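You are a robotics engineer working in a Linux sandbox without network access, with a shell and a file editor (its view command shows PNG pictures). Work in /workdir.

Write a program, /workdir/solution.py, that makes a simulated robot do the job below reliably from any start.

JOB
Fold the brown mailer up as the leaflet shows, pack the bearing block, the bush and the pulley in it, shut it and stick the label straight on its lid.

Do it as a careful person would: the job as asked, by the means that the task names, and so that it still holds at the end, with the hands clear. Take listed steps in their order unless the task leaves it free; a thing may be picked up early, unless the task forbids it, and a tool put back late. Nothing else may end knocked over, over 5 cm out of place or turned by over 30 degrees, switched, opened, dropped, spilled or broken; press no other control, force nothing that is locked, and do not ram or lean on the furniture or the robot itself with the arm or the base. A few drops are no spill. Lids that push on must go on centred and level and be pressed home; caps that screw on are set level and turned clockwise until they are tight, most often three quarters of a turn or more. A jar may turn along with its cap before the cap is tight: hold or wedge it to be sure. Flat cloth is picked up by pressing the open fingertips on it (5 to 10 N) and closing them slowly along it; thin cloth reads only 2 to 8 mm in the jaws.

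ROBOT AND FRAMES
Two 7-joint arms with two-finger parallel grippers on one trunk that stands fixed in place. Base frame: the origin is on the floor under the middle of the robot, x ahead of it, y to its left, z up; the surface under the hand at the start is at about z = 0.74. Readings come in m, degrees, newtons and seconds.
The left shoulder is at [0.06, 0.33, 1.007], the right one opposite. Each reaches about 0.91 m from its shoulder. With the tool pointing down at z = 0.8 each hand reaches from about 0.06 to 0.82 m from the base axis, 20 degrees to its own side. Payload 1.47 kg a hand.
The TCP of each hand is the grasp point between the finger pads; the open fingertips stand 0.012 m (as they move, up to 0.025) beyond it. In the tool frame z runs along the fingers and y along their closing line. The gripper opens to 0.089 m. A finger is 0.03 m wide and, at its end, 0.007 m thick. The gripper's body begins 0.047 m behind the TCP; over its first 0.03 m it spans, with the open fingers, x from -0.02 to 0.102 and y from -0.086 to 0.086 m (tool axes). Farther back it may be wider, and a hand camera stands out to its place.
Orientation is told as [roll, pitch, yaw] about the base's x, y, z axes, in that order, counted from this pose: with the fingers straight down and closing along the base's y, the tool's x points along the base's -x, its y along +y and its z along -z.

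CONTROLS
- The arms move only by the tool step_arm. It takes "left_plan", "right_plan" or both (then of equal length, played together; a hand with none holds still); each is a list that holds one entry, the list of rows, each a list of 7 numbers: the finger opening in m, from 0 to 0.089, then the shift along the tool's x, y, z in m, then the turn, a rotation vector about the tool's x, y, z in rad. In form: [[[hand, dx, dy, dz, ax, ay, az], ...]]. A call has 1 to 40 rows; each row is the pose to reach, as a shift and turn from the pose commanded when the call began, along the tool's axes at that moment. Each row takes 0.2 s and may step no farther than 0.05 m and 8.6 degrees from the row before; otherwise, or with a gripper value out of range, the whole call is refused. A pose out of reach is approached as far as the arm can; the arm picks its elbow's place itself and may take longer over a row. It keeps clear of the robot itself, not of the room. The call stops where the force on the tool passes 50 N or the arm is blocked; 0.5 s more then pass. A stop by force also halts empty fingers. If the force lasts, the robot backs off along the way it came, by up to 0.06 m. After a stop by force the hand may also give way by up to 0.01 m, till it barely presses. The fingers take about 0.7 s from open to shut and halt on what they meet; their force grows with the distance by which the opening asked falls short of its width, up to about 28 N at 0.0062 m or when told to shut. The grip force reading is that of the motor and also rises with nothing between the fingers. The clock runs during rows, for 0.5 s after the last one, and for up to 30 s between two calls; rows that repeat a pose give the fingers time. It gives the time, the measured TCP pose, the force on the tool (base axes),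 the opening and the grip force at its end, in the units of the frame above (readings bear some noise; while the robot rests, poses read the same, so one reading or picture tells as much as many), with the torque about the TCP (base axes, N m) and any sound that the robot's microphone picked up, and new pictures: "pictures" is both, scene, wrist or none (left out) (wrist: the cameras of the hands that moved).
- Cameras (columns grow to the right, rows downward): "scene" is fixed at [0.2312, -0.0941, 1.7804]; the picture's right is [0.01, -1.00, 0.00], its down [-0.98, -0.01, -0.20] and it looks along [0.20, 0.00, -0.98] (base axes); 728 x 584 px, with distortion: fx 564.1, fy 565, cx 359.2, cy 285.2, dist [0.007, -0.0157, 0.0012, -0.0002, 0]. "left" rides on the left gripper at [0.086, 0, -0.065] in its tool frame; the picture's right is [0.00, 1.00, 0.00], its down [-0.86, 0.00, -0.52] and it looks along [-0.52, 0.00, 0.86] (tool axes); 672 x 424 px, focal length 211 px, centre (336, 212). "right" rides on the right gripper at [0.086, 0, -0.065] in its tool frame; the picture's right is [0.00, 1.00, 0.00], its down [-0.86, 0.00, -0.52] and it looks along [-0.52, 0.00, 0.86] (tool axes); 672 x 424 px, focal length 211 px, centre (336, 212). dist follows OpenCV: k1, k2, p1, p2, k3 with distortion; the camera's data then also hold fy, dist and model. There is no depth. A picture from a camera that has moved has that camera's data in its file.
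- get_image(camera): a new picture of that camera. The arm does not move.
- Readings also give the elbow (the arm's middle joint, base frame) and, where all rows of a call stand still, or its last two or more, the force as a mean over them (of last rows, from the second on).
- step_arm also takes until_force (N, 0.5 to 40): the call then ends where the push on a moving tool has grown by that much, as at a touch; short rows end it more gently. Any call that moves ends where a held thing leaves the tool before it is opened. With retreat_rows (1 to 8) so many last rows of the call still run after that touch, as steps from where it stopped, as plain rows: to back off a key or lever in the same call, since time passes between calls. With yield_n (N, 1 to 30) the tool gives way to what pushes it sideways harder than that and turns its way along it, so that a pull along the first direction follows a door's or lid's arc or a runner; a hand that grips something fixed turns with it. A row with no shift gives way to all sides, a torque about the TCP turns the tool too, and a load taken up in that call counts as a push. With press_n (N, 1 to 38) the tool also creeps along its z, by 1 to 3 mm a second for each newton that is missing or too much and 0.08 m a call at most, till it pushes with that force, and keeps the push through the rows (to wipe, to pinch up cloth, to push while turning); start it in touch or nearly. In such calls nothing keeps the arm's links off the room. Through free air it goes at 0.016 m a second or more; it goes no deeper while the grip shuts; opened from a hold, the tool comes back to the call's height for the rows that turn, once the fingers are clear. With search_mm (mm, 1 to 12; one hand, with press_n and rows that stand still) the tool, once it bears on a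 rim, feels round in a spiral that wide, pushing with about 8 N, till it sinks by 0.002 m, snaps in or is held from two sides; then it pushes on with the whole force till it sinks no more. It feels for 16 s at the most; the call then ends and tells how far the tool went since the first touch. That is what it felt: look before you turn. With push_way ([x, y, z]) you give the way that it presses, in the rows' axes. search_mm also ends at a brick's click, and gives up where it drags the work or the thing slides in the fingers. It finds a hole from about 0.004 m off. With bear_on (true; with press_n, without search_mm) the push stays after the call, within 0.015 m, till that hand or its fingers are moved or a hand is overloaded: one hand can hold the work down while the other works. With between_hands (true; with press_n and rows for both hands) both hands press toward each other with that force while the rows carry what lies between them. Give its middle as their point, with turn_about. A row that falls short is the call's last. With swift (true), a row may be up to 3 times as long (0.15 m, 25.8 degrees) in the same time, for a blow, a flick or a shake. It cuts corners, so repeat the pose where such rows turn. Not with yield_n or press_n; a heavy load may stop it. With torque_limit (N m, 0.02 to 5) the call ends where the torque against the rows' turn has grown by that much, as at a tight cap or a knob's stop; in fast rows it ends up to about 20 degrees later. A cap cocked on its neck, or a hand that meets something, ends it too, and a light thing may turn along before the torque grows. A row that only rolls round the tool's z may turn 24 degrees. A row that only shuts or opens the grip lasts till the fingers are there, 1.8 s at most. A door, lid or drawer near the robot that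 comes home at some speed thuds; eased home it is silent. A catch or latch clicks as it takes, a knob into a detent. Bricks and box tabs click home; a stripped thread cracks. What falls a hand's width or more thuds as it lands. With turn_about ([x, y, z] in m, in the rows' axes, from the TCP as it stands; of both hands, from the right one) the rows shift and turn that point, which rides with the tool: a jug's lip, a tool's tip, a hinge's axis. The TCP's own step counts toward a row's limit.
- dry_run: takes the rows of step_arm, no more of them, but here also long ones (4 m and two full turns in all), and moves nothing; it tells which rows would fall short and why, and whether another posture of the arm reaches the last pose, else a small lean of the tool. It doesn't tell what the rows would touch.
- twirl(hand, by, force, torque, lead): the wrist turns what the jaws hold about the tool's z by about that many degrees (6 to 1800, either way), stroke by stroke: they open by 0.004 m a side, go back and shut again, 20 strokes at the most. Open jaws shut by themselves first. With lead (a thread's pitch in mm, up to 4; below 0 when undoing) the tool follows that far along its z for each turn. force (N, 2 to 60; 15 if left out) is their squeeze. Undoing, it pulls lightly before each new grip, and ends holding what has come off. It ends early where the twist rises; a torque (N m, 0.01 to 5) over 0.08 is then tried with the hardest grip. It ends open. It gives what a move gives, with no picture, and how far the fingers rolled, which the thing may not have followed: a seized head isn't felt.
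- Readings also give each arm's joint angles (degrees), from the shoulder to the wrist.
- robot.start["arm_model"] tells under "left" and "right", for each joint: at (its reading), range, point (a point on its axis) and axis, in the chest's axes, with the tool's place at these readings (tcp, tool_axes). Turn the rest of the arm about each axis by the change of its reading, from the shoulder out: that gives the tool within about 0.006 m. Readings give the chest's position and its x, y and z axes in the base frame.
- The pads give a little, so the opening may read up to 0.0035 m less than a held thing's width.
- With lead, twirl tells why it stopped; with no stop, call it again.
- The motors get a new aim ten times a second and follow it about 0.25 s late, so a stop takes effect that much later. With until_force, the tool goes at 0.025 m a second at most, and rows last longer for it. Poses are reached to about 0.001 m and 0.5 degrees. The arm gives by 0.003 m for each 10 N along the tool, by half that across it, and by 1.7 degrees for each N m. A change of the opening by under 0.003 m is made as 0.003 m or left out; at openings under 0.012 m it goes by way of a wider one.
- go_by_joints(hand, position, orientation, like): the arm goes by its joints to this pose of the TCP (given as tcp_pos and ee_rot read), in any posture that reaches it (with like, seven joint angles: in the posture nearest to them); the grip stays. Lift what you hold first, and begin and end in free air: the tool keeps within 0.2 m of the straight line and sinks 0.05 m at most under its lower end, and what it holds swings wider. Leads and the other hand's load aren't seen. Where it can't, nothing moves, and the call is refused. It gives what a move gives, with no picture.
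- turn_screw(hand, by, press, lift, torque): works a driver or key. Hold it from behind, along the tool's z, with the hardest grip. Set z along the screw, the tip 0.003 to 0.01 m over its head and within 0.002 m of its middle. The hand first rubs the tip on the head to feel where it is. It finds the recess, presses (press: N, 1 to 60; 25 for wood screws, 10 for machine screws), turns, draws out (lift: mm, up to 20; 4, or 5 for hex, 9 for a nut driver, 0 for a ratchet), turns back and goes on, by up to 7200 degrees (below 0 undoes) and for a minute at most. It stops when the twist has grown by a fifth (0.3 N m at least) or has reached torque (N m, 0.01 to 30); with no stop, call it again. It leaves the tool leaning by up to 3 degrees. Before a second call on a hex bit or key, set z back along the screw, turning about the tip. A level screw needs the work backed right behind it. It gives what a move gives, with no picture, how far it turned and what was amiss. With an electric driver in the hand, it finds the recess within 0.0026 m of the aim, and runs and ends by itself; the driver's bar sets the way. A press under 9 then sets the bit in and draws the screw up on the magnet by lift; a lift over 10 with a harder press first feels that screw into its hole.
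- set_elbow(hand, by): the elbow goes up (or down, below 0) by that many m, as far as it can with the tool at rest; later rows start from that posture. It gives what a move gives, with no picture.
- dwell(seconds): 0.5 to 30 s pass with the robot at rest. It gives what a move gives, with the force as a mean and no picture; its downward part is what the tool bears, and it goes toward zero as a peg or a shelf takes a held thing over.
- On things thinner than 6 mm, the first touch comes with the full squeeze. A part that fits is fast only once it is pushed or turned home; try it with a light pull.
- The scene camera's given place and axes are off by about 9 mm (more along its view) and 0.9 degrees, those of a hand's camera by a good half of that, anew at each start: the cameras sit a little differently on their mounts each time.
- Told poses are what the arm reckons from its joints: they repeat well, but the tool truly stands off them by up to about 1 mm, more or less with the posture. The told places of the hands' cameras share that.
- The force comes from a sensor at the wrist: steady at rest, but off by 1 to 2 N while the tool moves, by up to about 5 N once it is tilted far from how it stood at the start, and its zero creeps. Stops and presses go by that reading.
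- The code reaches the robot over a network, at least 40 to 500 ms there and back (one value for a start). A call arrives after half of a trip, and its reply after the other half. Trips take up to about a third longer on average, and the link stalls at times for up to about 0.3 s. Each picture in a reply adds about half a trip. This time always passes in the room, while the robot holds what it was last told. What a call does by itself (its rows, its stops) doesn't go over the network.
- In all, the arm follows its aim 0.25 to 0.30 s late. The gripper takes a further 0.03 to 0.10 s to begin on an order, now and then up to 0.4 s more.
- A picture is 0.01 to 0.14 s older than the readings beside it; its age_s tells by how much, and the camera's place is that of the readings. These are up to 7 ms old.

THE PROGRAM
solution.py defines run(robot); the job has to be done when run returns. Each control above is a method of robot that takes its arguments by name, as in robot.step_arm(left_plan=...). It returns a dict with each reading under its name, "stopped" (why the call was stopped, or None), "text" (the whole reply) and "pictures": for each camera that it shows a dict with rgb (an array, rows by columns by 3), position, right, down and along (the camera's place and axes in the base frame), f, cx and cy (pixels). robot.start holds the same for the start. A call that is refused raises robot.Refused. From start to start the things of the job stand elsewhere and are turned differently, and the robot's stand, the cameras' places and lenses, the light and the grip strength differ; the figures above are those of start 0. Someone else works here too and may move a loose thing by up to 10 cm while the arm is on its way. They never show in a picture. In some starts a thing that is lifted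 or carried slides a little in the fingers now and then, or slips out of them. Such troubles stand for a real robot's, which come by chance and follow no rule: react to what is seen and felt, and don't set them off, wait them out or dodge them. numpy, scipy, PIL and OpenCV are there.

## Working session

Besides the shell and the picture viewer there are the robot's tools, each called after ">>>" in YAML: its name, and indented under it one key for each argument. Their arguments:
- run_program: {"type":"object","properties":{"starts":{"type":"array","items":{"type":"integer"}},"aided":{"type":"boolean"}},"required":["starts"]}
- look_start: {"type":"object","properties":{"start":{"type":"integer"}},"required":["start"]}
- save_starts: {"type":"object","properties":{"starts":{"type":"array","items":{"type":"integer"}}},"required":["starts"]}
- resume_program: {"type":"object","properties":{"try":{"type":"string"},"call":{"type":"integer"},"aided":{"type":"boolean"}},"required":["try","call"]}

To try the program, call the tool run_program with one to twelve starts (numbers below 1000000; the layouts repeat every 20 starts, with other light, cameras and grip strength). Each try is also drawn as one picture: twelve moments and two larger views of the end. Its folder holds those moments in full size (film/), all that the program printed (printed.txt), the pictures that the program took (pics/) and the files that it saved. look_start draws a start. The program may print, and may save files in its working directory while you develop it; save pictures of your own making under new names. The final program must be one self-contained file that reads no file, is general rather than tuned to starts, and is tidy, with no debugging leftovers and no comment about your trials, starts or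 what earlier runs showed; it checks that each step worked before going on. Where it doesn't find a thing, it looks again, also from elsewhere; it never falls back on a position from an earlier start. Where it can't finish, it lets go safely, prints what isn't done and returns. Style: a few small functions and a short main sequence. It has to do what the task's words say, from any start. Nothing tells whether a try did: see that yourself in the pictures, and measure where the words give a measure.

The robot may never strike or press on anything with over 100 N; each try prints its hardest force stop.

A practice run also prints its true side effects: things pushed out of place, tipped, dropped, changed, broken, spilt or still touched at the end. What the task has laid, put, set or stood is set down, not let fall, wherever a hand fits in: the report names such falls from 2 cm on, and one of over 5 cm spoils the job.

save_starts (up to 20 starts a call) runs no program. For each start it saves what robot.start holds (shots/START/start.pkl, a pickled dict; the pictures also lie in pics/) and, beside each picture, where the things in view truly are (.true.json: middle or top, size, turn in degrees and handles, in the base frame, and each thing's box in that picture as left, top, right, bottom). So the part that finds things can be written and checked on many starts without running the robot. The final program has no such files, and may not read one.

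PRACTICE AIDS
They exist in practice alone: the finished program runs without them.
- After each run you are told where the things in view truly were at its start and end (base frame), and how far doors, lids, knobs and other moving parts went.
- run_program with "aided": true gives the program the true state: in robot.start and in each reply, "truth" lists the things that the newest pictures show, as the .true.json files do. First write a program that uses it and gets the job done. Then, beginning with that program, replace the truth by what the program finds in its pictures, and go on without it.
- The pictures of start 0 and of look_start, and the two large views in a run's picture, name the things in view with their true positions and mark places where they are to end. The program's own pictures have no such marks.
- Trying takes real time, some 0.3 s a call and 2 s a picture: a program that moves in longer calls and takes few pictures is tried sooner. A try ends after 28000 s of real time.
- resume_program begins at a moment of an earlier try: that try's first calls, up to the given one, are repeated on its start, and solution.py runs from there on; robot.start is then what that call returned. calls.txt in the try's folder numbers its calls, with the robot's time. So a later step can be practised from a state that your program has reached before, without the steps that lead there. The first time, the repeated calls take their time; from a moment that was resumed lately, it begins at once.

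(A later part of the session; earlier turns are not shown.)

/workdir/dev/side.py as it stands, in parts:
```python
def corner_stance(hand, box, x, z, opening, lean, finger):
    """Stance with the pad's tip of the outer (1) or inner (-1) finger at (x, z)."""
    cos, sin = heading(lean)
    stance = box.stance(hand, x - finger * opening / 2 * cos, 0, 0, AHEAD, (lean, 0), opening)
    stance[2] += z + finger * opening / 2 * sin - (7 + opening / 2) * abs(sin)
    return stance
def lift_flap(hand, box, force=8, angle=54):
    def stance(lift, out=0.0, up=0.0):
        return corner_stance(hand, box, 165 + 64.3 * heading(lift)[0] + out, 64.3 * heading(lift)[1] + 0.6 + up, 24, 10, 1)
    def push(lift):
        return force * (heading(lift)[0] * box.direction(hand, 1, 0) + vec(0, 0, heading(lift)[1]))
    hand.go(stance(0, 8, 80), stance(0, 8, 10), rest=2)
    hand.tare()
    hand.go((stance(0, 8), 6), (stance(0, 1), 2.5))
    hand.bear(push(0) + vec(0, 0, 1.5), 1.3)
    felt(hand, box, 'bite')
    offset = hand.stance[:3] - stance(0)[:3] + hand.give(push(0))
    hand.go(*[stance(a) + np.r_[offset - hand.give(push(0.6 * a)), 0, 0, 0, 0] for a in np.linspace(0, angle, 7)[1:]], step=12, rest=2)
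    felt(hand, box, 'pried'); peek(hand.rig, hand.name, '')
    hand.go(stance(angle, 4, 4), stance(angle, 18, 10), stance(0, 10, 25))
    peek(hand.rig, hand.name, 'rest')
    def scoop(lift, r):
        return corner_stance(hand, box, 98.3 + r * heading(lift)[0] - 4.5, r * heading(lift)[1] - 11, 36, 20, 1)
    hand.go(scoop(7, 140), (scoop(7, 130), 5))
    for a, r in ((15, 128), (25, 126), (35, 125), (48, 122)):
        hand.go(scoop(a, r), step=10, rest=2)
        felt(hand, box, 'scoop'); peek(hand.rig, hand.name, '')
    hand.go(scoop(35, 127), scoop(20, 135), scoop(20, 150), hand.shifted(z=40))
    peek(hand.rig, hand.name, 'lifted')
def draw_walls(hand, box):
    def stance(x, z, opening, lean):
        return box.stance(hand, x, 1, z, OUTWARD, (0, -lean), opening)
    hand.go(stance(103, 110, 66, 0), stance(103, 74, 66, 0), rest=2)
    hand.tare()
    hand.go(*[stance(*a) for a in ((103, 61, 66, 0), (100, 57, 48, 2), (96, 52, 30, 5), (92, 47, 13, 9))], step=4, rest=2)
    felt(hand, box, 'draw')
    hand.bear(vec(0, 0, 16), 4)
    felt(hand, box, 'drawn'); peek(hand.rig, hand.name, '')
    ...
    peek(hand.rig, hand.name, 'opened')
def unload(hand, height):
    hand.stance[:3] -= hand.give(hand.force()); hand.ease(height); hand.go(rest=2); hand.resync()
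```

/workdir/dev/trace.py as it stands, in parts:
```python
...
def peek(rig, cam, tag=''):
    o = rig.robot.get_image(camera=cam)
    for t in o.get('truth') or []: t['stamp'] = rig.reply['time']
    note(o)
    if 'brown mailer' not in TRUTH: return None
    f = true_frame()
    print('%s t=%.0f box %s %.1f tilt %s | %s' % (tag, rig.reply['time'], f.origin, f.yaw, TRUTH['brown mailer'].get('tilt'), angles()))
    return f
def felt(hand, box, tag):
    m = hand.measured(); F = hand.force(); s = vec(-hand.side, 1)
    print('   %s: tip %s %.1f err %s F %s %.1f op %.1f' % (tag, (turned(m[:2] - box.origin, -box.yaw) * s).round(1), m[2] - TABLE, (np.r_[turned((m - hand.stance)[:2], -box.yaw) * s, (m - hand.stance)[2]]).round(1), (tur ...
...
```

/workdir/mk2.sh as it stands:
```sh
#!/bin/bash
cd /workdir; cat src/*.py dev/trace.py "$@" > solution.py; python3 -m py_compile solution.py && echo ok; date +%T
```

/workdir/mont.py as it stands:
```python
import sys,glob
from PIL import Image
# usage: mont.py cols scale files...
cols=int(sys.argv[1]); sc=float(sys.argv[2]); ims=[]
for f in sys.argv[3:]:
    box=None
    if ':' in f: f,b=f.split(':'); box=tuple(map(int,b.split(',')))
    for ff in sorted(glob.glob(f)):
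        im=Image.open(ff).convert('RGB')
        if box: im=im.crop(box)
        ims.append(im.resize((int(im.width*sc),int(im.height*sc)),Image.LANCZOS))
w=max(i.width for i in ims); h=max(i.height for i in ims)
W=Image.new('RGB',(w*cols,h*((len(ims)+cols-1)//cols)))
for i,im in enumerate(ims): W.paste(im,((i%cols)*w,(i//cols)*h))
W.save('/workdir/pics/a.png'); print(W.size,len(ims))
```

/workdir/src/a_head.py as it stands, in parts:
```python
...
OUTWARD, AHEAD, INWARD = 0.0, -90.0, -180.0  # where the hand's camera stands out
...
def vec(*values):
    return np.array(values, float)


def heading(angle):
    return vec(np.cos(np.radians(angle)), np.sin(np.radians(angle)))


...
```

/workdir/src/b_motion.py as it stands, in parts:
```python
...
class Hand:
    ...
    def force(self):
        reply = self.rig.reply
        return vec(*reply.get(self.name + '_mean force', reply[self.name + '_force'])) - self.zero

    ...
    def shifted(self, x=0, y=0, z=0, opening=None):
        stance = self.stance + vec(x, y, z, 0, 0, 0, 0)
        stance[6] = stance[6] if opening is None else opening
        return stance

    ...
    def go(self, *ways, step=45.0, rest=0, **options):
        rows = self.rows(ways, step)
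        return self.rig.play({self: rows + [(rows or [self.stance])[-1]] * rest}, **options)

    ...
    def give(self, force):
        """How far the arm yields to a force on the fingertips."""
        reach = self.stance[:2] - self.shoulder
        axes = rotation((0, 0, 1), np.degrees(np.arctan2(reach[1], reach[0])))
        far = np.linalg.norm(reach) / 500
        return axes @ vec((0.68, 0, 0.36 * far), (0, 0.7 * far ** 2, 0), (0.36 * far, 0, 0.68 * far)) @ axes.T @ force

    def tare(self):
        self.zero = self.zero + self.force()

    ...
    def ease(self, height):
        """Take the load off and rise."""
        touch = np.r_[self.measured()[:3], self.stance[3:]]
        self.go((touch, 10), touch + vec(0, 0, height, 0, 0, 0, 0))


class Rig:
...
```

```bash
cd /workdir && cat runs/054_start16/printed.txt | head -50; cat runs/054_start16/calls.txt | tail -72 | head -50 | tr '\n' ';'; ls runs/054_start16/pics | grep png | tr '\n' ' '
```

```text
start t=145 box [478.  41.] 103.3 tilt 0 | bw=62 fw=69 lbe=75 lfe=77 liw=17 llw=1 lwt=5 rbe=-1 rfe=-1
   hold: tip [40.5 -1.3] 0.5 err [ -4.2 -11.9  21. ] F [0.6 0.1] 30.6 op 24.1
held t=160 box [478.  41.] 103.3 tilt 0 | bw=62 fw=69 lbe=75 lfe=77 liw=17 llw=1 low=8 lwt=5 lid=3 rbe=-1 rfe=-1
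   ear: tip [ 77.9 -34.9] 18.2 err [0.1 1.1 0.2] F [0.4 0.4] -0.1 op 0.0
ear bent t=168 box [478.  41.] 103.3 tilt 0 | bw=62 fw=67 lbe=75 lfe=77 liw=17 llw=1 low=8 lwt=5 lid=3 rbe=-1 rfe=147
   ear: tip [76.9 35.4] 17.3 err [-1.  -0.6 -0.7] F [ 0.4 -0.5] 0.1 op 0.0
ear bent t=176 box [478.  41.] 103.3 tilt 0 | bw=63 fw=66 lbe=75 lfe=77 liw=17 llw=1 low=8 lwt=5 lid=3 rbe=145 rfe=77
held t=181 box [478.  41.] 103.3 tilt 0 | bw=62 fw=66 lbe=75 lfe=77 liw=17 llw=1 low=8 lwt=5 lid=3 rbe=76 rfe=77
   bite: tip [216.2   0.2] 2.9 err [ 3.5  0.5 -1.4] F [7.8 0.8] 1.0 op 25.1
   pried: tip [188.1  -0.1] 55.3 err [ 0.9 -1.   1.4] F [5.4 1. ] 5.4 op 24.8
 t=192 box [478.  41.] 103.3 tilt 0 | bw=62 fw=66 lbe=75 lfe=77 liw=17 llw=1 low=8 lwt=5 lid=3 rbe=76 rfe=77 riw=43 rwt=14
rest t=194 box [478.  41.] 103.3 tilt 0 | bw=62 fw=66 lbe=75 lfe=77 liw=17 llw=1 low=8 lwt=5 lid=3 rbe=76 rfe=77 riw=17
   scoop: tip [200.4  -0. ] 27.3 err [-0.1 -0.  -1. ] F [0.6 0.5] 0.2 op 36.3
 t=197 box [478.  41.] 103.3 tilt 0 | bw=62 fw=66 lbe=75 lfe=77 liw=17 llw=1 low=8 lwt=5 lid=3 rbe=76 rfe=77 riw=21 row=3 rwt=4
   scoop: tip [190.8   0.2] 47.6 err [-0.3  0.2 -0.8] F [0.7 0.1] 0.0 op 36.3
 t=200 box [478.  41.] 103.3 tilt 0 | bw=62 fw=66 lbe=75 lfe=77 liw=17 llw=1 low=8 lwt=5 lid=3 rbe=76 rfe=77 riw=28 row=9 rwt=7
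   scoop: tip [178.6   0.1] 66.1 err [-0.7  0.1 -0.7] F [0.7 0.5] -0.3 op 36.3
 t=202 box [478.  41.] 103.3 tilt 0 | bw=62 fw=66 lbe=75 lfe=77 liw=17 llw=1 low=8 lwt=5 lid=3 rbe=76 rfe=77 riw=32 row=15 rwt=10
   scoop: tip [158.    0.1] 85.8 err [-0.5  0.1 -0. ] F [1.2 0.9] 0.1 op 36.3
 t=204 box [478.  41.] 103.3 tilt 0 | bw=62 fw=66 lbe=75 lfe=77 liw=17 llw=1 low=8 lwt=5 lid=3 rbe=76 rfe=77 riw=37 row=25 rwt=12
lifted t=207 box [478.  41.] 103.3 tilt 0 | bw=62 fw=66 lbe=75 lfe=77 liw=17 llw=1 low=8 lwt=5 lid=3 rbe=76 rfe=77 riw=19 row=25 rwt=3
   draw: tip [91.6  0.1] 50.7 err [-0.4 -0.9  1.6] F [1.2 1.1] 5.7 op 13.2
   drawn: tip [92.7 -0.1] 49.2 err [-2.2 -4.4  6.8] F [-0.1 -0.3] 12.6 op 12.9
 t=218 box [478.  41.] 103.3 tilt 0 | bw=84 fw=92 lbe=75 lfe=76 liw=17 llw=1 low=2 lwt=5 lid=3 rbe=86 rfe=90 riw=19 row=9 rwt=3
  >> t=221 stopped in row 6 (right hand): the held thing left the tool; the commanded pose is now the measured one
before roll t=222 box [478.  41.] 103.3 tilt 0 | bw=83 fw=91 lbe=75 lfe=76 liw=17 llw=1 low=2 lwt=5 lid=1 rbe=86 rfe=90 riw=19 row=9 rwt=3
   up: tip [127.4  -0.7] 81.0 err [ 0.2 -0.7 -0. ] F [-0.1  0.3] 0.0 op 23.1
 t=228 box [456. 137.] 103.3 tilt 8 | bw=66 fw=72 lbe=75 lfe=76 liw=18 llw=1 low=11 lwt=6 lid=1 rbe=76 rfe=77 riw=19 row=9 rwt=3
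   roll 97 88: tip [114.9  -0.1] 82.0 err [ 0.5 -0.1  0.3] F [-0.   0.4] 0.2 op 23.1
 t=230 box [451. 151.] 102.1 tilt 0 | bw=65 fw=72 lbe=75 lfe=76 liw=17 llw=1 low=7 lwt=5 lid=1 rbe=76 rfe=77 riw=19 row=9 rwt=3
   roll 87 86: tip [104.7   0.3] 80.1 err [ 0.1  0.3 -0.2] F [-0.2  0.5] 0.2 op 23.1
 t=232 box [451. 151.] 102.1 tilt 0 | bw=65 fw=72 lbe=75 lfe=76 liw=17 llw=1 low=7 lwt=5 lid=1 rbe=76 rfe=77 riw=19 row=9 rwt=3
   roll 79 81: tip [96.8 -0.6] 76.3 err [-0.1 -0.6  0.1] F [0.1 0.4] -0.0 op 23.1
 t=235 box [451. 151.] 102.1 tilt 0 | bw=65 fw=72 lbe=75 lfe=76 liw=17 llw=1 low=7 lwt=5 lid=1 rbe=76 rfe=77 riw=19 row=8 rwt=3
   roll 74 73: tip [92.1 -0. ] 69.4 err [-0.  -0.   0.2] F [-0.1  0.4] -0.2 op 23.1
 t=237 box [451. 151.] 102.1 tilt 0 | bw=65 fw=72 lbe=75 lfe=76 liw=17 llw=1 low=7 lwt=5 lid=1 rbe=76 rfe=77 riw=19 row=8 rwt=3
   roll 72 62: tip [90.1 -0.3] 59.4 err [-0.2 -0.3 -0. ] F [-0.1  0.1] 0.1 op 23.1
 t=239 box [451. 151.] 102.1 tilt 0 | bw=65 fw=72 lbe=75 lfe=76 liw=17 llw=1 low=7 lwt=5 lid=1 rbe=76 rfe=77 riw=19 row=8 rwt=3
   roll 72 48: tip [90.4 -0.1] 46.5 err [-0.1 -0.1 -0.2] F [-0.2  0.4] 0.3 op 23.1
 t=241 box [451. 151.] 102.1 tilt 0 | bw=65 fw=72 lbe=75 lfe=76 liw=17 llw=1 low=7 lwt=5 lid=1 rbe=76 rfe=77 riw=19 row=8 rwt=3
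   roll 73 34: tip [90.2 -0.4] 33.7 err [-0.3 -0.4 -0.3] F [-0.1  0.1] 0.2 op 20.1
 t=243 box [450. 154.] 102.1 tilt 0 | bw=65 fw=72 lbe=75 lfe=76 liw=15 llw=1 low=5 lwt=4 lid=1 rbe=76 rfe=77 riw=19 row=8 rwt=3
   roll 80 30: tip [94.1 -0.4] 29.9 err [ 0.1 -0.4 -0.1] F [-0.3  0.2] 0.2 op 13.9
 t=245 box [450. 154.] 102.1 tilt 0 | bw=65 fw=72 lbe=75 lfe=76 liw=13 llw=1 low=5 lwt=3 lid=1 rbe=76 rfe=77 riw=19 row=8 rwt=3
   roll 86 24: tip [95.   0.2] 24.2 err [-0.   0.2  0.2] F [-0.3  0. ] 0.2 op 3.6
 t=247 box [450. 154.] 102.1 tilt 0 | bw=65 fw=72 lbe=75 lfe=76 liw=13 llw=1 low=3 lwt=3 lid=1 rbe=76 rfe=77 riw=19 row=8 rwt=3
opened t=249 box [450. 154.] 102.1 tilt 0 | bw=65 fw=72 lbe=75 lfe=76 liw=12 llw=1 low=3 lwt=2 lid=1 rbe=76 rfe=77 riw=19 row=8 rwt=3
83 143.0 s get_image;84 145.1 s step_arm;85 145.4 s get_image;86 146.5 s step_arm;87 149.0 s step_arm;88 150.2 s step_arm;89 152.0 s step_arm;90 154.4 s step_arm;91 155.6 s step_arm;92 158.2 s step_arm;93 159.8 s step_arm;94 160.1 s get_image;95 163.3 s step_arm;96 167.7 s step_arm;97 167.9 s get_image;98 170.6 s step_arm;99 175.6 s step_arm;100 175.8 s get_image;101 177.7 s step_arm;102 181.2 s step_arm;103 181.4 s get_image;104 183.4 s step_arm;105 185.2 s step_arm;106 186.6 s step_arm;107 188.0 s step_arm;108 189.5 s step_arm;109 191.9 s step_arm;110 192.2 s get_image;111 193.6 s step_arm;112 193.9 s get_image;113 195.7 s step_arm;114 197.3 s step_arm;115 197.6 s get_image;116 199.5 s step_arm;117 199.7 s get_image;118 201.6 s step_arm;119 201.8 s get_image;120 203.7 s step_arm;121 203.9 s get_image;122 206.9 s step_arm;123 207.1 s get_image;124 210.4 s step_arm;125 212.2 s step_arm;126 216.3 s step_arm;127 218.2 s step_arm;128 218.4 s get_image;129 220.9 s step_arm;130 221.8 s step_arm;131 222.1 s get_image;132 224.8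 s step_arm;109_right.png 120_right.png 124_left.png 127_left.png 131_right.png 139_left.png 141_left.png 144_left.png 147_left.png 149_left.png 151_left.png 153_left.png 159_left.png 163_right.png 166_right.png 168_right.png 170_right.png 173_right.png 175_right.png 177_right.png 179_right.png 181_right.png 183_right.png 186_right.png 188_right.png 
```

View /workdir/runs/054_start16/film.png

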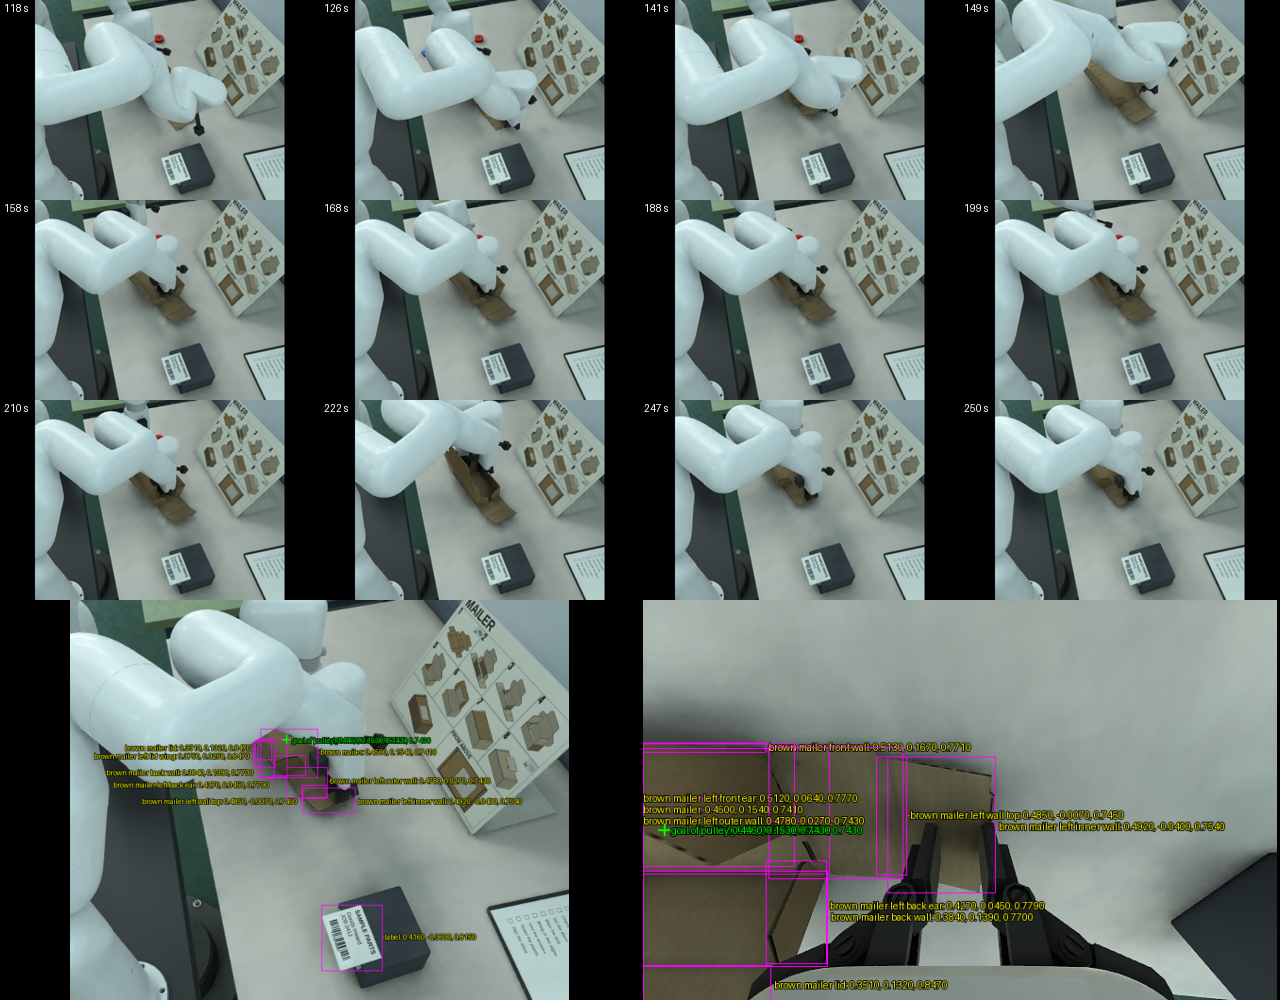

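```bash
cd /workdir && python3 - <<'EOF'
import re
s=open('dev/side.py').read()
a=s.index("    felt(hand, box, 'pried'); peek"); b=s.index("def draw_walls")
s=s[:a]+'''    felt(hand, box, 'pried')
    hand.go(stance(angle, 4, 4), stance(angle, 18, 10), stance(0, 10, 25))
    def scoop(lift, r):
        return corner_stance(hand, box, 98.3 + r * heading(lift)[0] - 4.5, r * heading(lift)[1] - 11, 36, 20, 1)
    hand.go(scoop(7, 140), (scoop(7, 130), 5), *[(scoop(a, r), 10) for a, r in ((15, 128), (25, 126), (35, 125), (48, 122))], rest=2)
    felt(hand, box, 'scoop'); peek(hand.rig, hand.name, '')
    for x, z, op, lean in ((155, 82, 42, 20), (135, 80, 48, 18), (116, 76, 54, 15), (100, 70, 58, 12)):
        hand.go(corner_stance(hand, box, x, z, op, lean, 1), step=10, rest=2)
        felt(hand, box, 'raise'); peek(hand.rig, hand.name, '')
    hand.go(*[corner_stance(hand, box, x, z, 58, 15, 1) for x, z in ((130, 80), (170, 100), (195, 130))], step=20, rest=2)
    peek(hand.rig, hand.name, 'lifted')
'''+s[b:]
open('dev/side.py','w').write(s)
EOF
cat > dev/m3.py <<'EOF'
def run(robot):
    rig = Rig(robot); L, R = rig.left, rig.right
    box = peek(rig, 'right', 'start')
    R.stance[:3] -= R.give(R.force())
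    lift_flap(L, box)
    R.ease(130)
    R.go(box.stance(R, 150, 0, 130, AHEAD), box.stance(R, 150, 0, 130, OUTWARD))
    draw_walls(R, box)
    box = peek(rig, 'left', 'before roll')
EOF
./mk2.sh dev/side.py dev/m3.py
```

```text
ok
09:34:51
```

>>> resume_program:
  try: "054_start16"
  call: 102
  aided: true

```text
start 16: the program ran to its end; ended at 228 s after 30 calls; force stops 0; side effects: none; picture: runs/055_start16/film.png
truly, at the start (base frame, m): brown mailer middle [0.513, 0.027, 0.741], turned 136.0 degrees; bearing block middle [0.321, 0.324, 0.748], turned 22.0 degrees; brown mailer inside top [0.51, 0.024, 0.743], turned 136.0 degrees; bush middle [0.435, 0.433, 0.748], turned 132.0 degrees; pulley middle [0.582, 0.345, 0.748], turned -136.0 degrees; label middle [0.416, -0.36, 0.815], turned -90.0 degrees; brown mailer left back ear middle [0.54, -0.116, 0.741], turned to 0.0 degrees (shut 90.0, open 0.0); brown mailer back wall middle [0.454, -0.035, 0.741], turned to -0.0 degrees (shut 90.0, open 0.0); brown mailer left lid wing middle [0.475, -0.171, 0.741], turned to 0.0 degrees (shut 90.0, open 0.0); brown mailer lid middle [0.396, -0.095, 0.741], turned to -0.0 degrees (shut 90.0, open 0.0); brown mailer left outer wall middle [0.607, -0.063, 0.741], turned to -0.0 degrees (shut 90.0, open 0.0); brown mailer left wall top middle [0.632, -0.087, 0.741], turned to 0.0 degrees (shut 90.0, open 0.0); brown mailer left inner wall middle [0.657, -0.111, 0.741], turned to 0.0 degrees (shut 90.0, open 0.0); brown mailer tuck flap middle [0.34, -0.153, 0.741], turned to -0.0 degrees (shut 90.0, open 0.0); brown mailer left front ear middle [0.657, 0.006, 0.741], turned to -0.0 degrees (shut 90.0, open 0.0); brown mailer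 right inner wall middle [0.369, 0.165, 0.741], turned to 0.0 degrees (shut 90.0, open 0.0)
truly, at the end (base frame, m): brown mailer middle [0.474, 0.039, 0.741], turned 102.0 degrees; bearing block middle [0.321, 0.324, 0.748], turned 22.0 degrees; brown mailer inside top [0.47, 0.039, 0.743], turned 102.0 degrees; bush middle [0.435, 0.433, 0.748], turned 132.0 degrees; label middle [0.416, -0.36, 0.815], turned -90.0 degrees; brown mailer left back ear middle [0.448, -0.074, 0.778], turned to 61.3 degrees (shut 90.0, open 0.0); brown mailer left front ear middle [0.534, -0.051, 0.777], turned to 76.7 degrees (shut 90.0, open 0.0); brown mailer left outer wall middle [0.5, -0.088, 0.745], turned to 7.1 degrees (shut 90.0, open 0.0); brown mailer left wall top middle [0.507, -0.121, 0.75], turned to 4.8 degrees (shut 90.0, open 0.0); brown mailer left inner wall middle [0.513, -0.151, 0.766], turned to 16.7 degrees (shut 90.0, open 0.0); brown mailer back wall middle [0.407, 0.026, 0.77], turned to 64.1 degrees (shut 90.0, open 0.0); brown mailer right inner wall middle [0.438, 0.215, 0.782], turned to 53.2 degrees (shut 90.0, open 0.0); brown mailer left lid wing middle [0.396, -0.089, 0.847], turned to 1.0 degrees (shut 90.0, open 0.0); brown mailer front wall middle [0.536, 0.052, 0.771], turned to 71.6 degrees (shut 90.0, open 0.0); brown mailer right lid wing middle [0.352, 0.127, 0.847], turned to -0.6 degrees (shut 90.0, open 0.0); brown mailer right wall top middle [0.441, 0.2, 0.753], turned to 4.7 degrees (shut 90.0, open 0.0)
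truly, parts that move: brown mailer left back ear turns from 90 (shut) to 0 (open) degrees: 0 at the start, 0 to 75.4 on the way, 61.3 at the end; brown mailer back wall turns from 90 (shut) to 0 (open) degrees: -0 at the start, -0 to 64.1 on the way, 64.1 at the end; brown mailer left lid wing turns from 90 (shut) to 0 (open) degrees: 0 at the start, 0 to 1.1 on the way, 1 at the end; brown mailer lid turns from 90 (shut) to 0 (open) degrees: -0 at the start, -0 to 3.1 on the way, 3.1 at the end; brown mailer left outer wall turns from 90 (shut) to 0 (open) degrees: -0 at the start, -0 to 8.5 on the way, 7.1 at the end; brown mailer left wall top turns from 90 (shut) to 0 (open) degrees: 0 at the start, 0 to 4.9 on the way, 4.8 at the end; brown mailer left inner wall turns from 90 (shut) to 0 (open) degrees: 0 at the start, 0 to 16.8 on the way, 16.7 at the end; brown mailer tuck flap turns from 90 (shut) to 0 (open) degrees: -0 at the start, -0 to -0 on the way, -0 at the end
start t=181 box [478.  41.] 103.3 tilt 0 | bw=62 fw=66 lbe=75 lfe=77 liw=17 llw=1 low=8 lwt=5 lid=3
   bite: tip [216.5   0.3] 2.8 err [ 4.   0.6 -1.3] F [ 7.  -0.3] 0.9 op 25.1
   pried: tip [188.9   0.2] 54.9 err [ 2.  -0.7  1.2] F [5.  0.2] 4.7 op 24.8
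   scoop: tip [159.    0.7] 85.3 err [ 0.5  0.7 -0.5] F [1.4 0.6] 0.7 op 36.3
 t=198 box [478.  41.] 103.3 tilt 0 | bw=62 fw=66 lbe=75 lfe=77 liw=17 llw=1 low=8 lwt=5 lid=3 rbe=76 rfe=77 riw=35 row=26 rwt=12
   raise: tip [136.    0.2] 88.8 err [ 0.7  0.2 -0.4] F [1.8 0.9] 1.1 op 41.9
 t=200 box [478.  41.] 103.3 tilt 0 | bw=62 fw=66 lbe=75 lfe=77 liw=17 llw=1 low=8 lwt=5 lid=3 rbe=76 rfe=77 riw=54 row=26 rwt=16
   raise: tip [112.1   0.1] 86.9 err [-0.1  0.1 -0.5] F [ 1.4 -0.2] 0.9 op 46.5
 t=202 box [478.  41.] 103.3 tilt 0 | bw=62 fw=66 lbe=75 lfe=77 liw=17 llw=1 low=8 lwt=5 lid=3 rbe=76 rfe=77 riw=74 row=30 rwt=17
   raise: tip [90.5  0.6] 82.6 err [ 0.6  0.6 -0.4] F [1.4 0.1] 1.1 op 54.8
 t=204 box [478.  41.] 103.3 tilt 0 | bw=62 fw=66 lbe=75 lfe=77 liw=17 llw=1 low=8 lwt=5 lid=3 rbe=76 rfe=77 riw=89 row=35 rwt=15
   raise: tip [71.6 -0.2] 75.8 err [-0.1 -0.2 -0.2] F [1.3 0.5] 1.3 op 58.4
 t=207 box [478.  41.] 103.3 tilt 0 | bw=62 fw=66 lbe=75 lfe=77 liw=17 llw=1 low=8 lwt=5 lid=3 rbe=76 rfe=77 riw=103 row=38 rwt=14
lifted t=210 box [478.  41.] 103.3 tilt 0 | bw=62 fw=66 lbe=75 lfe=77 liw=17 llw=1 low=8 lwt=5 lid=3 rbe=76 rfe=77 riw=54 row=38 rwt=5
   draw: tip [89.5 -0.5] 52.1 err [-2.5 -1.5  3. ] F [0.6 1.3] 2.8 op 13.2
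   drawn: tip [97.5 18.8] 16.9 err [-1.3 -1.3  2.8] F [0.1 0.3] 0.2 op 13.2
 t=227 box [474.  39.] 101.7 tilt 0 | bw=64 fw=72 lbe=61 lfe=77 liw=17 llw=1 low=7 lwt=5 lid=3 rbe=76 rfe=77 riw=53 row=38 rwt=5
before roll t=227 box [474.  39.] 101.7 tilt 0 | bw=64 fw=72 lbe=61 lfe=77 liw=17 llw=1 low=7 lwt=5 lid=3 rbe=76 rfe=77 riw=53 row=38 rwt=5
```

```bash
cd /workdir && python3 - <<'EOF'
s=open('dev/side.py').read()
a=s.index("    felt(hand, box, 'scoop'); peek"); b=s.index("def unload")
s=s[:a]+'''    def arc(a, r=110):
        return corner_stance(hand, box, 98.3 + r * heading(a)[0], 1.5 + r * heading(a)[1], 36, 20, 1)
    for group in ((55, 65, 75), (85, 95), (102, 108)):
        hand.go(*[arc(a) for a in group], step=12, rest=2)
        felt(hand, box, 'raise'); peek(hand.rig, hand.name, '')
    hand.go(*[arc(a) for a in (95, 80, 65, 55)], arc(55, 150), step=25, rest=2)
    peek(hand.rig, hand.name, 'lifted')
def draw_walls(hand, box, force=20):
    def stance(angle, up=0.0):
        cos, sin = heading(angle)
        front, back = [vec(way * (54 + high * cos - far * sin), 1.5 + high * sin + far * cos)
                       for way, far, high in ((-1, 41, 50.4), (1, 34, 54.7))]
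        span = back - front
        return box.stance(hand, np.interp(angle, (66, 90), (103, 97)), (front + back)[0] / 2, front[1] + up, OUTWARD,
                          (0, -np.degrees(np.arctan2(span[1], span[0]))), np.linalg.norm(span) - 14)
    hand.go(stance(66, 50), stance(66, 8), rest=2)
    hand.tare()
    load = np.r_[hand.give(vec(0, 0, force)), 0, 0, 0, 0]
    hand.go(stance(66), stance(66) - load, step=5, rest=2)
    felt(hand, box, 'on ears')
    hand.go(*[stance(a) - load for a in (72, 78, 84, 89)], step=3, rest=2)
    felt(hand, box, 'drawn'); peek(hand.rig, hand.name, '')
def roll_side(hand, box):
    st = lambda x, z, op, lean: corner_stance(hand, box, x + 7 * heading(lean)[0], z - 7 * heading(lean)[1], op, lean, -1)
    hand.go(st(200, 150, 23, 25), st(190, 78, 23, 25), rest=2); hand.tare()
    hand.go(*[st(x, z, 23, 25) for x, z in ((155, 82), (130, 87), (108, 86))], step=16, rest=2)
    felt(hand, box, 'up'); peek(hand.rig, hand.name, '')
    for a in ((95, 82, 23, 22), (87, 79, 23, 20), (80, 74, 23, 15), (75, 66, 23, 10), (73, 56, 23, 6), (73, 44, 23, 3), (74, 34, 21, 0), (80, 30, 14, 0), (86, 24, 4, 0)):
        hand.go(st(*a), step=5, rest=2)
        felt(hand, box, 'roll %d %d' % a[:2])
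        peek(hand.rig, hand.name, '')
    hand.go(hand.shifted(opening=25), rest=3)
    peek(hand.rig, hand.name, 'opened')
'''+s[b:]
open('dev/side.py','w').write(s)
EOF
cat > dev/m3.py <<'EOF'
def run(robot):
    rig = Rig(robot); L, R = rig.left, rig.right
    box = peek(rig, 'right', 'start')
    lift_flap(L, box)
    unload(R, 130)
    R.go(box.stance(R, 150, 0, 130, AHEAD), box.stance(R, 150, 0, 130, OUTWARD))
    draw_walls(R, box)
    box = peek(rig, 'left', 'before roll')
    roll_side(L, box)
EOF
./mk2.sh dev/side.py dev/m3.py
```

```text
ok
09:41:56
```

>>> resume_program:
  try: "054_start16"
  call: 102
  aided: true

```text
start 16: the program ran to its end; ended at 248 s after 48 calls; force stops 0; side effects: ship box right front ear is still touched; ship box left front ear is still touched; ship box left back ear is still touched; ship box right inner is still touched; ship box lid is still touched; picture: runs/056_start16/film.png
truly, at the start (base frame, m): brown mailer middle [0.513, 0.027, 0.741], turned 136.0 degrees; bearing block middle [0.321, 0.324, 0.748], turned 22.0 degrees; brown mailer inside top [0.51, 0.024, 0.743], turned 136.0 degrees; bush middle [0.435, 0.433, 0.748], turned 132.0 degrees; pulley middle [0.582, 0.345, 0.748], turned -136.0 degrees; label middle [0.416, -0.36, 0.815], turned -90.0 degrees; brown mailer left back ear middle [0.54, -0.116, 0.741], turned to 0.0 degrees (shut 90.0, open 0.0); brown mailer back wall middle [0.454, -0.035, 0.741], turned to -0.0 degrees (shut 90.0, open 0.0); brown mailer left lid wing middle [0.475, -0.171, 0.741], turned to 0.0 degrees (shut 90.0, open 0.0); brown mailer lid middle [0.396, -0.095, 0.741], turned to -0.0 degrees (shut 90.0, open 0.0); brown mailer left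 outer wall middle [0.607, -0.063, 0.741], turned to -0.0 degrees (shut 90.0, open 0.0); brown mailer left wall top middle [0.632, -0.087, 0.741], turned to 0.0 degrees (shut 90.0, open 0.0); brown mailer left inner wall middle [0.657, -0.111, 0.741], turned to 0.0 degrees (shut 90.0, open 0.0); brown mailer tuck flap middle [0.34, -0.153, 0.741], turned to -0.0 degrees (shut 90.0, open 0.0); brown mailer left front ear middle [0.657, 0.006, 0.741], turned to -0.0 degrees (shut 90.0, open 0.0); brown mailer right inner wall middle [0.369, 0.165, 0.741], turned to 0.0 degrees (shut 90.0, open 0.0)
truly, at the end (base frame, m): brown mailer middle [0.482, 0.026, 0.742], turned 102.0 degrees; bearing block middle [0.321, 0.324, 0.748], turned 22.0 degrees; brown mailer inside top [0.478, 0.025, 0.743], turned 102.0 degrees; label middle [0.416, -0.36, 0.815], turned -90.0 degrees; brown mailer right inner wall middle [0.457, 0.143, 0.791], turned to -27.6 degrees (shut 90.0, open 0.0); brown mailer left back ear middle [0.471, -0.074, 0.773], turned to 88.9 degrees (shut 90.0, open 0.0); brown mailer right back ear middle [0.43, 0.116, 0.773], turned to 81.6 degrees (shut 90.0, open 0.0); brown mailer right front ear middle [0.49, 0.126, 0.771], turned to 87.3 degrees (shut 90.0, open 0.0); brown mailer left front ear middle [0.53, -0.061, 0.771], turned to 89.4 degrees (shut 90.0, open 0.0); brown mailer right wall top middle [0.451, 0.171, 0.774], turned to 144.0 degrees (shut 90.0, open 0.0); brown mailer right outer wall middle [0.455, 0.149, 0.758], turned to 31.1 degrees (shut 90.0, open 0.0); brown mailer left outer wall middle [0.509, -0.101, 0.747], turned to 7.6 degrees (shut 90.0, open 0.0); brown mailer left lid wing middle [0.446, -0.094, 0.858], turned to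 -0.8 degrees (shut 90.0, open 0.0); brown mailer right lid wing middle [0.4, 0.122, 0.857], turned to -0.6 degrees (shut 90.0, open 0.0); brown mailer left wall top middle [0.516, -0.135, 0.752], turned to 4.7 degrees (shut 90.0, open 0.0); brown mailer back wall middle [0.428, 0.014, 0.773], turned to 87.4 degrees (shut 90.0, open 0.0)
truly, parts that move: brown mailer left back ear turns from 90 (shut) to 0 (open) degrees: 0 at the start, 0 to 88.9 on the way, 88.9 at the end; brown mailer back wall turns from 90 (shut) to 0 (open) degrees: -0 at the start, -0 to 87.4 on the way, 87.4 at the end; brown mailer left lid wing turns from 90 (shut) to 0 (open) degrees: 0 at the start, -0.8 to 1.1 on the way, -0.8 at the end; brown mailer lid turns from 90 (shut) to 0 (open) degrees: -0 at the start, -0 to 3.1 on the way, 3.1 at the end; brown mailer left outer wall turns from 90 (shut) to 0 (open) degrees: -0 at the start, -0 to 8.4 on the way, 7.6 at the end; brown mailer left wall top turns from 90 (shut) to 0 (open) degrees: 0 at the start, 0 to 4.8 on the way, 4.7 at the end; brown mailer left inner wall turns from 90 (shut) to 0 (open) degrees: 0 at the start, 0 to 16.8 on the way, 16.7 at the end; brown mailer tuck flap turns from 90 (shut) to 0 (open) degrees: -0 at the start, -0 to -0 on the way, -0 at the end
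w=17 llw=-1 low=8 lwt=5 lid=3 rbe=76 rfe=77 riw=19 row=43 rwt=3
before roll t=221 box [477.  41.] 103.3 tilt 0 | bw=86 fw=91 lbe=78 lfe=79 liw=17 llw=-1 low=8 lwt=5 lid=3 rbe=76 rfe=77 riw=19 row=43 rwt=3
   up: tip [126.7  -0.5] 80.1 err [ 1.9 -0.5  1.9] F [4.2 3.1] 6.5 op 25.1
 t=226 box [478.  40.] 103.2 tilt 0 | bw=86 fw=91 lbe=79 lfe=80 liw=17 llw=-1 low=8 lwt=5 lid=3 rbe=83 rfe=87 riw=43 row=50 rwt=8
   roll 95 82: tip [115.1  -1.8] 79.4 err [ 3.  -1.8  4.3] F [7.4 2.3] 10.3 op 26.4
 t=229 box [480.  32.] 102.8 tilt 0 | bw=86 fw=91 lbe=87 lfe=87 liw=17 llw=-1 low=8 lwt=5 lid=3 rbe=84 rfe=88 riw=46 row=50 rwt=11
   roll 87 79: tip [109.6  -2.5] 79.0 err [ 5.2 -2.5  6.3] F [11.3  2.9] 15.7 op 28.4
 t=231 box [480.  30.] 102.4 tilt 0 | bw=86 fw=91 lbe=87 lfe=88 liw=17 llw=-1 low=8 lwt=5 lid=3 rbe=84 rfe=88 riw=48 row=50 rwt=14
   roll 80 74: tip [103.7  -3.1] 76.9 err [ 5.8 -3.1  7.7] F [13.2  4.3] 19.2 op 30.0
 t=233 box [481.  29.] 102.1 tilt 0 | bw=86 fw=91 lbe=88 lfe=88 liw=17 llw=-1 low=8 lwt=5 lid=3 rbe=84 rfe=88 riw=51 row=51 rwt=19
   roll 75 66: tip [97.9 -3.4] 67.6 err [ 4.6 -3.4  4.8] F [10.2 -0.7] 11.9 op 30.7
 t=235 box [481.  29.] 102.1 tilt 0 | bw=86 fw=91 lbe=88 lfe=88 liw=17 llw=-1 low=8 lwt=5 lid=3 rbe=83 rfe=87 riw=-19 row=45 rwt=102
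   roll 73 56: tip [98.2 -3. ] 58.0 err [ 6.8 -3.   3.9] F [12.9 -0.3] 12.2 op 31.7
 t=237 box [481.  28.] 102.1 tilt 0 | bw=86 fw=91 lbe=88 lfe=89 liw=17 llw=-1 low=8 lwt=5 lid=3 rbe=82 rfe=87 riw=-26 row=38 rwt=122
   roll 73 44: tip [98.5 -2.9] 50.6 err [ 7.1 -2.9  7.6] F [15.7  3.3] 20.2 op 32.3
 t=239 box [481.  26.] 102.1 tilt 0 | bw=86 fw=91 lbe=88 lfe=89 liw=17 llw=-1 low=8 lwt=5 lid=3 rbe=80 rfe=88 riw=-26 row=33 rwt=132
   roll 74 34: tip [96.4 -3. ] 50.2 err [ 4.9 -3.  16.2] F [18.   9.6] 38.1 op 33.3
 t=241 box [481.  26.] 102.1 tilt 0 | bw=86 fw=91 lbe=88 lfe=89 liw=17 llw=-1 low=8 lwt=5 lid=3 rbe=81 rfe=87 riw=-32 row=35 rwt=137
   roll 80 30: tip [95.5 -3. ] 49.0 err [ 1.5 -3.  19. ] F [15.2 11.2] 40.9 op 35.6
 t=243 box [481.  26.] 102.1 tilt 0 | bw=86 fw=91 lbe=88 lfe=89 liw=17 llw=-1 low=8 lwt=5 lid=3 rbe=80 rfe=87 riw=-32 row=34 rwt=140
   roll 86 24: tip [93.1 -3.4] 44.8 err [-1.9 -3.4 20.8] F [10.6 11.1] 42.3 op 43.6
 t=245 box [482.  26.] 102.1 tilt 0 | bw=86 fw=91 lbe=89 lfe=89 liw=17 llw=-1 low=8 lwt=5 lid=3 rbe=80 rfe=87 riw=-28 row=31 rwt=144
opened t=247 box [482.  26.] 102.1 tilt 0 | bw=86 fw=91 lbe=89 lfe=89 liw=17 llw=-1 low=8 lwt=5 lid=3 rbe=82 rfe=87 riw=-28 row=31 rwt=144
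```

```bash
cd /workdir && head -20 runs/056_start16/printed.txt; tail -50 runs/056_start16/calls.txt | tr '\n' ';'; ls runs/056_start16/pics | grep png | tr '\n' ' '; python3 mont.py 3 0.75 $(ls runs/056_start16/pics/*left.png | sed -n '6,11p')
```

```text
start t=181 box [478.  41.] 103.3 tilt 0 | bw=62 fw=66 lbe=75 lfe=77 liw=17 llw=1 low=8 lwt=5 lid=3
   bite: tip [216.4   0.3] 3.0 err [ 4.   0.6 -1.1] F [ 7.  -0.3] 0.9 op 25.1
   pried: tip [188.5   0.2] 55.1 err [ 1.5 -0.7  1.4] F [5.6 0.6] 5.6 op 24.8
   raise: tip [110.1   0.3] 114.1 err [0.3 0.3 0.2] F [1.1 0.5] 1.0 op 36.3
 t=200 box [478.  41.] 103.3 tilt 0 | bw=62 fw=66 lbe=75 lfe=77 liw=17 llw=1 low=8 lwt=5 lid=3 rbe=76 rfe=77 riw=36 row=55 rwt=11
   raise: tip [71.4  0.4] 117.4 err [-0.4  0.4  0.1] F [0.8 0.4] 0.7 op 36.3
 t=202 box [478.  41.] 103.3 tilt 0 | bw=62 fw=66 lbe=75 lfe=77 liw=17 llw=1 low=8 lwt=5 lid=3 rbe=82 rfe=83 riw=35 row=76 rwt=11
   raise: tip [47.6  0.4] 112.7 err [0.2 0.4 0.4] F [0.5 0.5] 1.2 op 36.3
 t=205 box [478.  41.] 103.3 tilt 0 | bw=62 fw=66 lbe=75 lfe=77 liw=17 llw=1 low=8 lwt=5 lid=3 rbe=88 rfe=89 riw=36 row=88 rwt=11
lifted t=208 box [478.  41.] 103.3 tilt 0 | bw=62 fw=66 lbe=75 lfe=77 liw=17 llw=1 low=8 lwt=5 lid=3 rbe=88 rfe=89 riw=19 row=43 rwt=3
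   on ears: tip [104.9   9.2] 54.1 err [-0.5 -1.9  3.3] F [ 0.3 -0. ] 7.2 op 70.3
   drawn: tip [100.2   7.7] 46.7 err [ 0.6 -2.9  6. ] F [ 0.9 -0.1] 9.0 op 21.5
 t=221 box [477.  41.] 103.3 tilt 0 | bw=86 fw=91 lbe=78 lfe=79 liw=17 llw=-1 low=8 lwt=5 lid=3 rbe=76 rfe=77 riw=19 row=43 rwt=3
before roll t=221 box [477.  41.] 103.3 tilt 0 | bw=86 fw=91 lbe=78 lfe=79 liw=17 llw=-1 low=8 lwt=5 lid=3 rbe=76 rfe=77 riw=19 row=43 rwt=3
   up: tip [126.7  -0.5] 80.1 err [ 1.9 -0.5  1.9] F [4.2 3.1] 6.5 op 25.1
 t=226 box [478.  40.] 103.2 tilt 0 | bw=86 fw=91 lbe=79 lfe=80 liw=17 llw=-1 low=8 lwt=5 lid=3 rbe=83 rfe=87 riw=43 row=50 rwt=8
   roll 95 82: tip [115.1  -1.8] 79.4 err [ 3.  -1.8  4.3] F [7.4 2.3] 10.3 op 26.4
 t=229 box [480.  32.] 102.8 tilt 0 | bw=86 fw=91 lbe=87 lfe=87 liw=17 llw=-1 low=8 lwt=5 lid=3 rbe=84 rfe=88 riw=46 row=50 rwt=11
   roll 87 79: tip [109.6  -2.5] 79.0 err [ 5.2 -2.5  6.3] F [11.3  2.9] 15.7 op 28.4
 t=231 box [480.  30.] 102.4 tilt 0 | bw=86 fw=91 lbe=87 lfe=88 liw=17 llw=-1 low=8 lwt=5 lid=3 rbe=84 rfe=88 riw=48 row=50 rwt=14
101 177.7 s step_arm;102 181.2 s step_arm;103 181.4 s get_image;104 183.5 s step_arm;105 185.2 s step_arm;106 186.6 s step_arm;107 188.0 s step_arm;108 189.5 s step_arm;109 191.9 s step_arm;110 193.3 s step_arm;111 197.6 s step_arm;112 199.9 s step_arm;113 200.2 s get_image;114 202.2 s step_arm;115 202.5 s get_image;116 204.6 s step_arm;117 204.8 s get_image;118 207.7 s step_arm;119 207.9 s get_image;120 210.2 s step_arm;121 211.3 s step_arm;122 213.5 s step_arm;123 215.3 s step_arm;124 217.7 s step_arm;125 221.3 s step_arm;126 221.5 s get_image;127 221.8 s get_image;128 224.0 s step_arm;129 226.5 s step_arm;130 226.7 s get_image;131 228.8 s step_arm;132 229.0 s get_image;133 230.7 s step_arm;134 230.9 s get_image;135 232.6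 s step_arm;136 232.8 s get_image;137 234.7 s step_arm;138 234.9 s get_image;139 236.8 s step_arm;140 237.1 s get_image;141 238.9 s step_arm;142 239.2 s get_image;143 241.1 s step_arm;144 241.4 s get_image;145 243.1 s step_arm;146 243.3 s get_image;147 245.1 s step_arm;148 245.4 s get_image;149 247.1 s step_arm;150 247.3 s get_image;133_right.png 145_left.png 147_left.png 149_left.png 151_left.png 159_right.png 160_left.png 164_left.png 166_left.png 168_left.png 170_left.png 172_left.png 175_left.png 177_left.png 179_left.png 181_left.png 183_left.png 185_left.png (1512, 636) 6
```

View /workdir/pics/a.png

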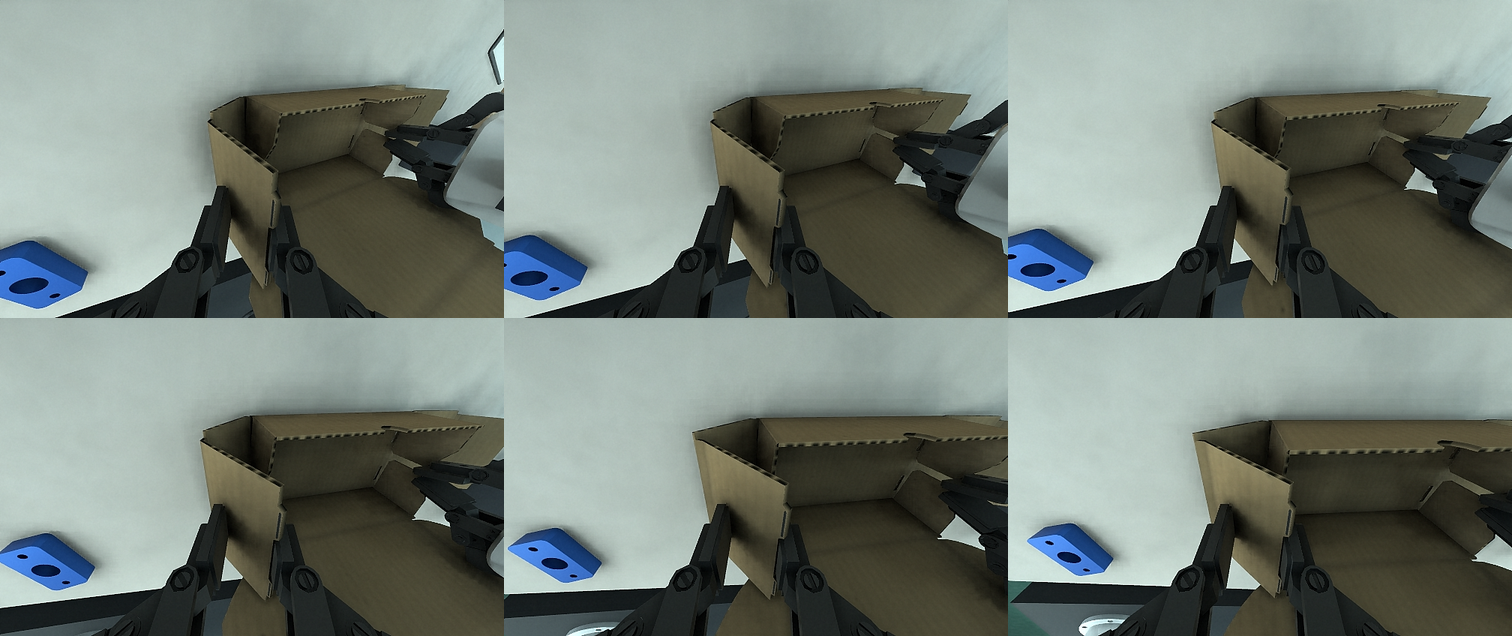

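```bash
cd /workdir && python3 mont.py 2 1 runs/056_start16/pics/149_left.png runs/056_start16/pics/151_left.png runs/056_start16/pics/159_right.png runs/056_start16/pics/160_left.png; ls runs/056_start16/film; cat runs/056_start16/pics/160_left.json | head -c 600
```

```text
(1344, 848) 4
00_178s.png
01_188s.png
02_188s.png
03_200s.png
04_200s.png
05_211s.png
06_211s.png
07_224s.png
08_224s.png
09_237s.png
10_237s.png
11_248s.png
{"position": [0.5159, 0.2535, 0.9535], "right": [0.2177, -0.9147, 0.3404], "down": [-0.8735, -0.0269, 0.4861], "along": [-0.4355, -0.4032, -0.8049], "f": 211.1, "cx": 336.0, "cy": 212.0, "age_s": 0.015}
```

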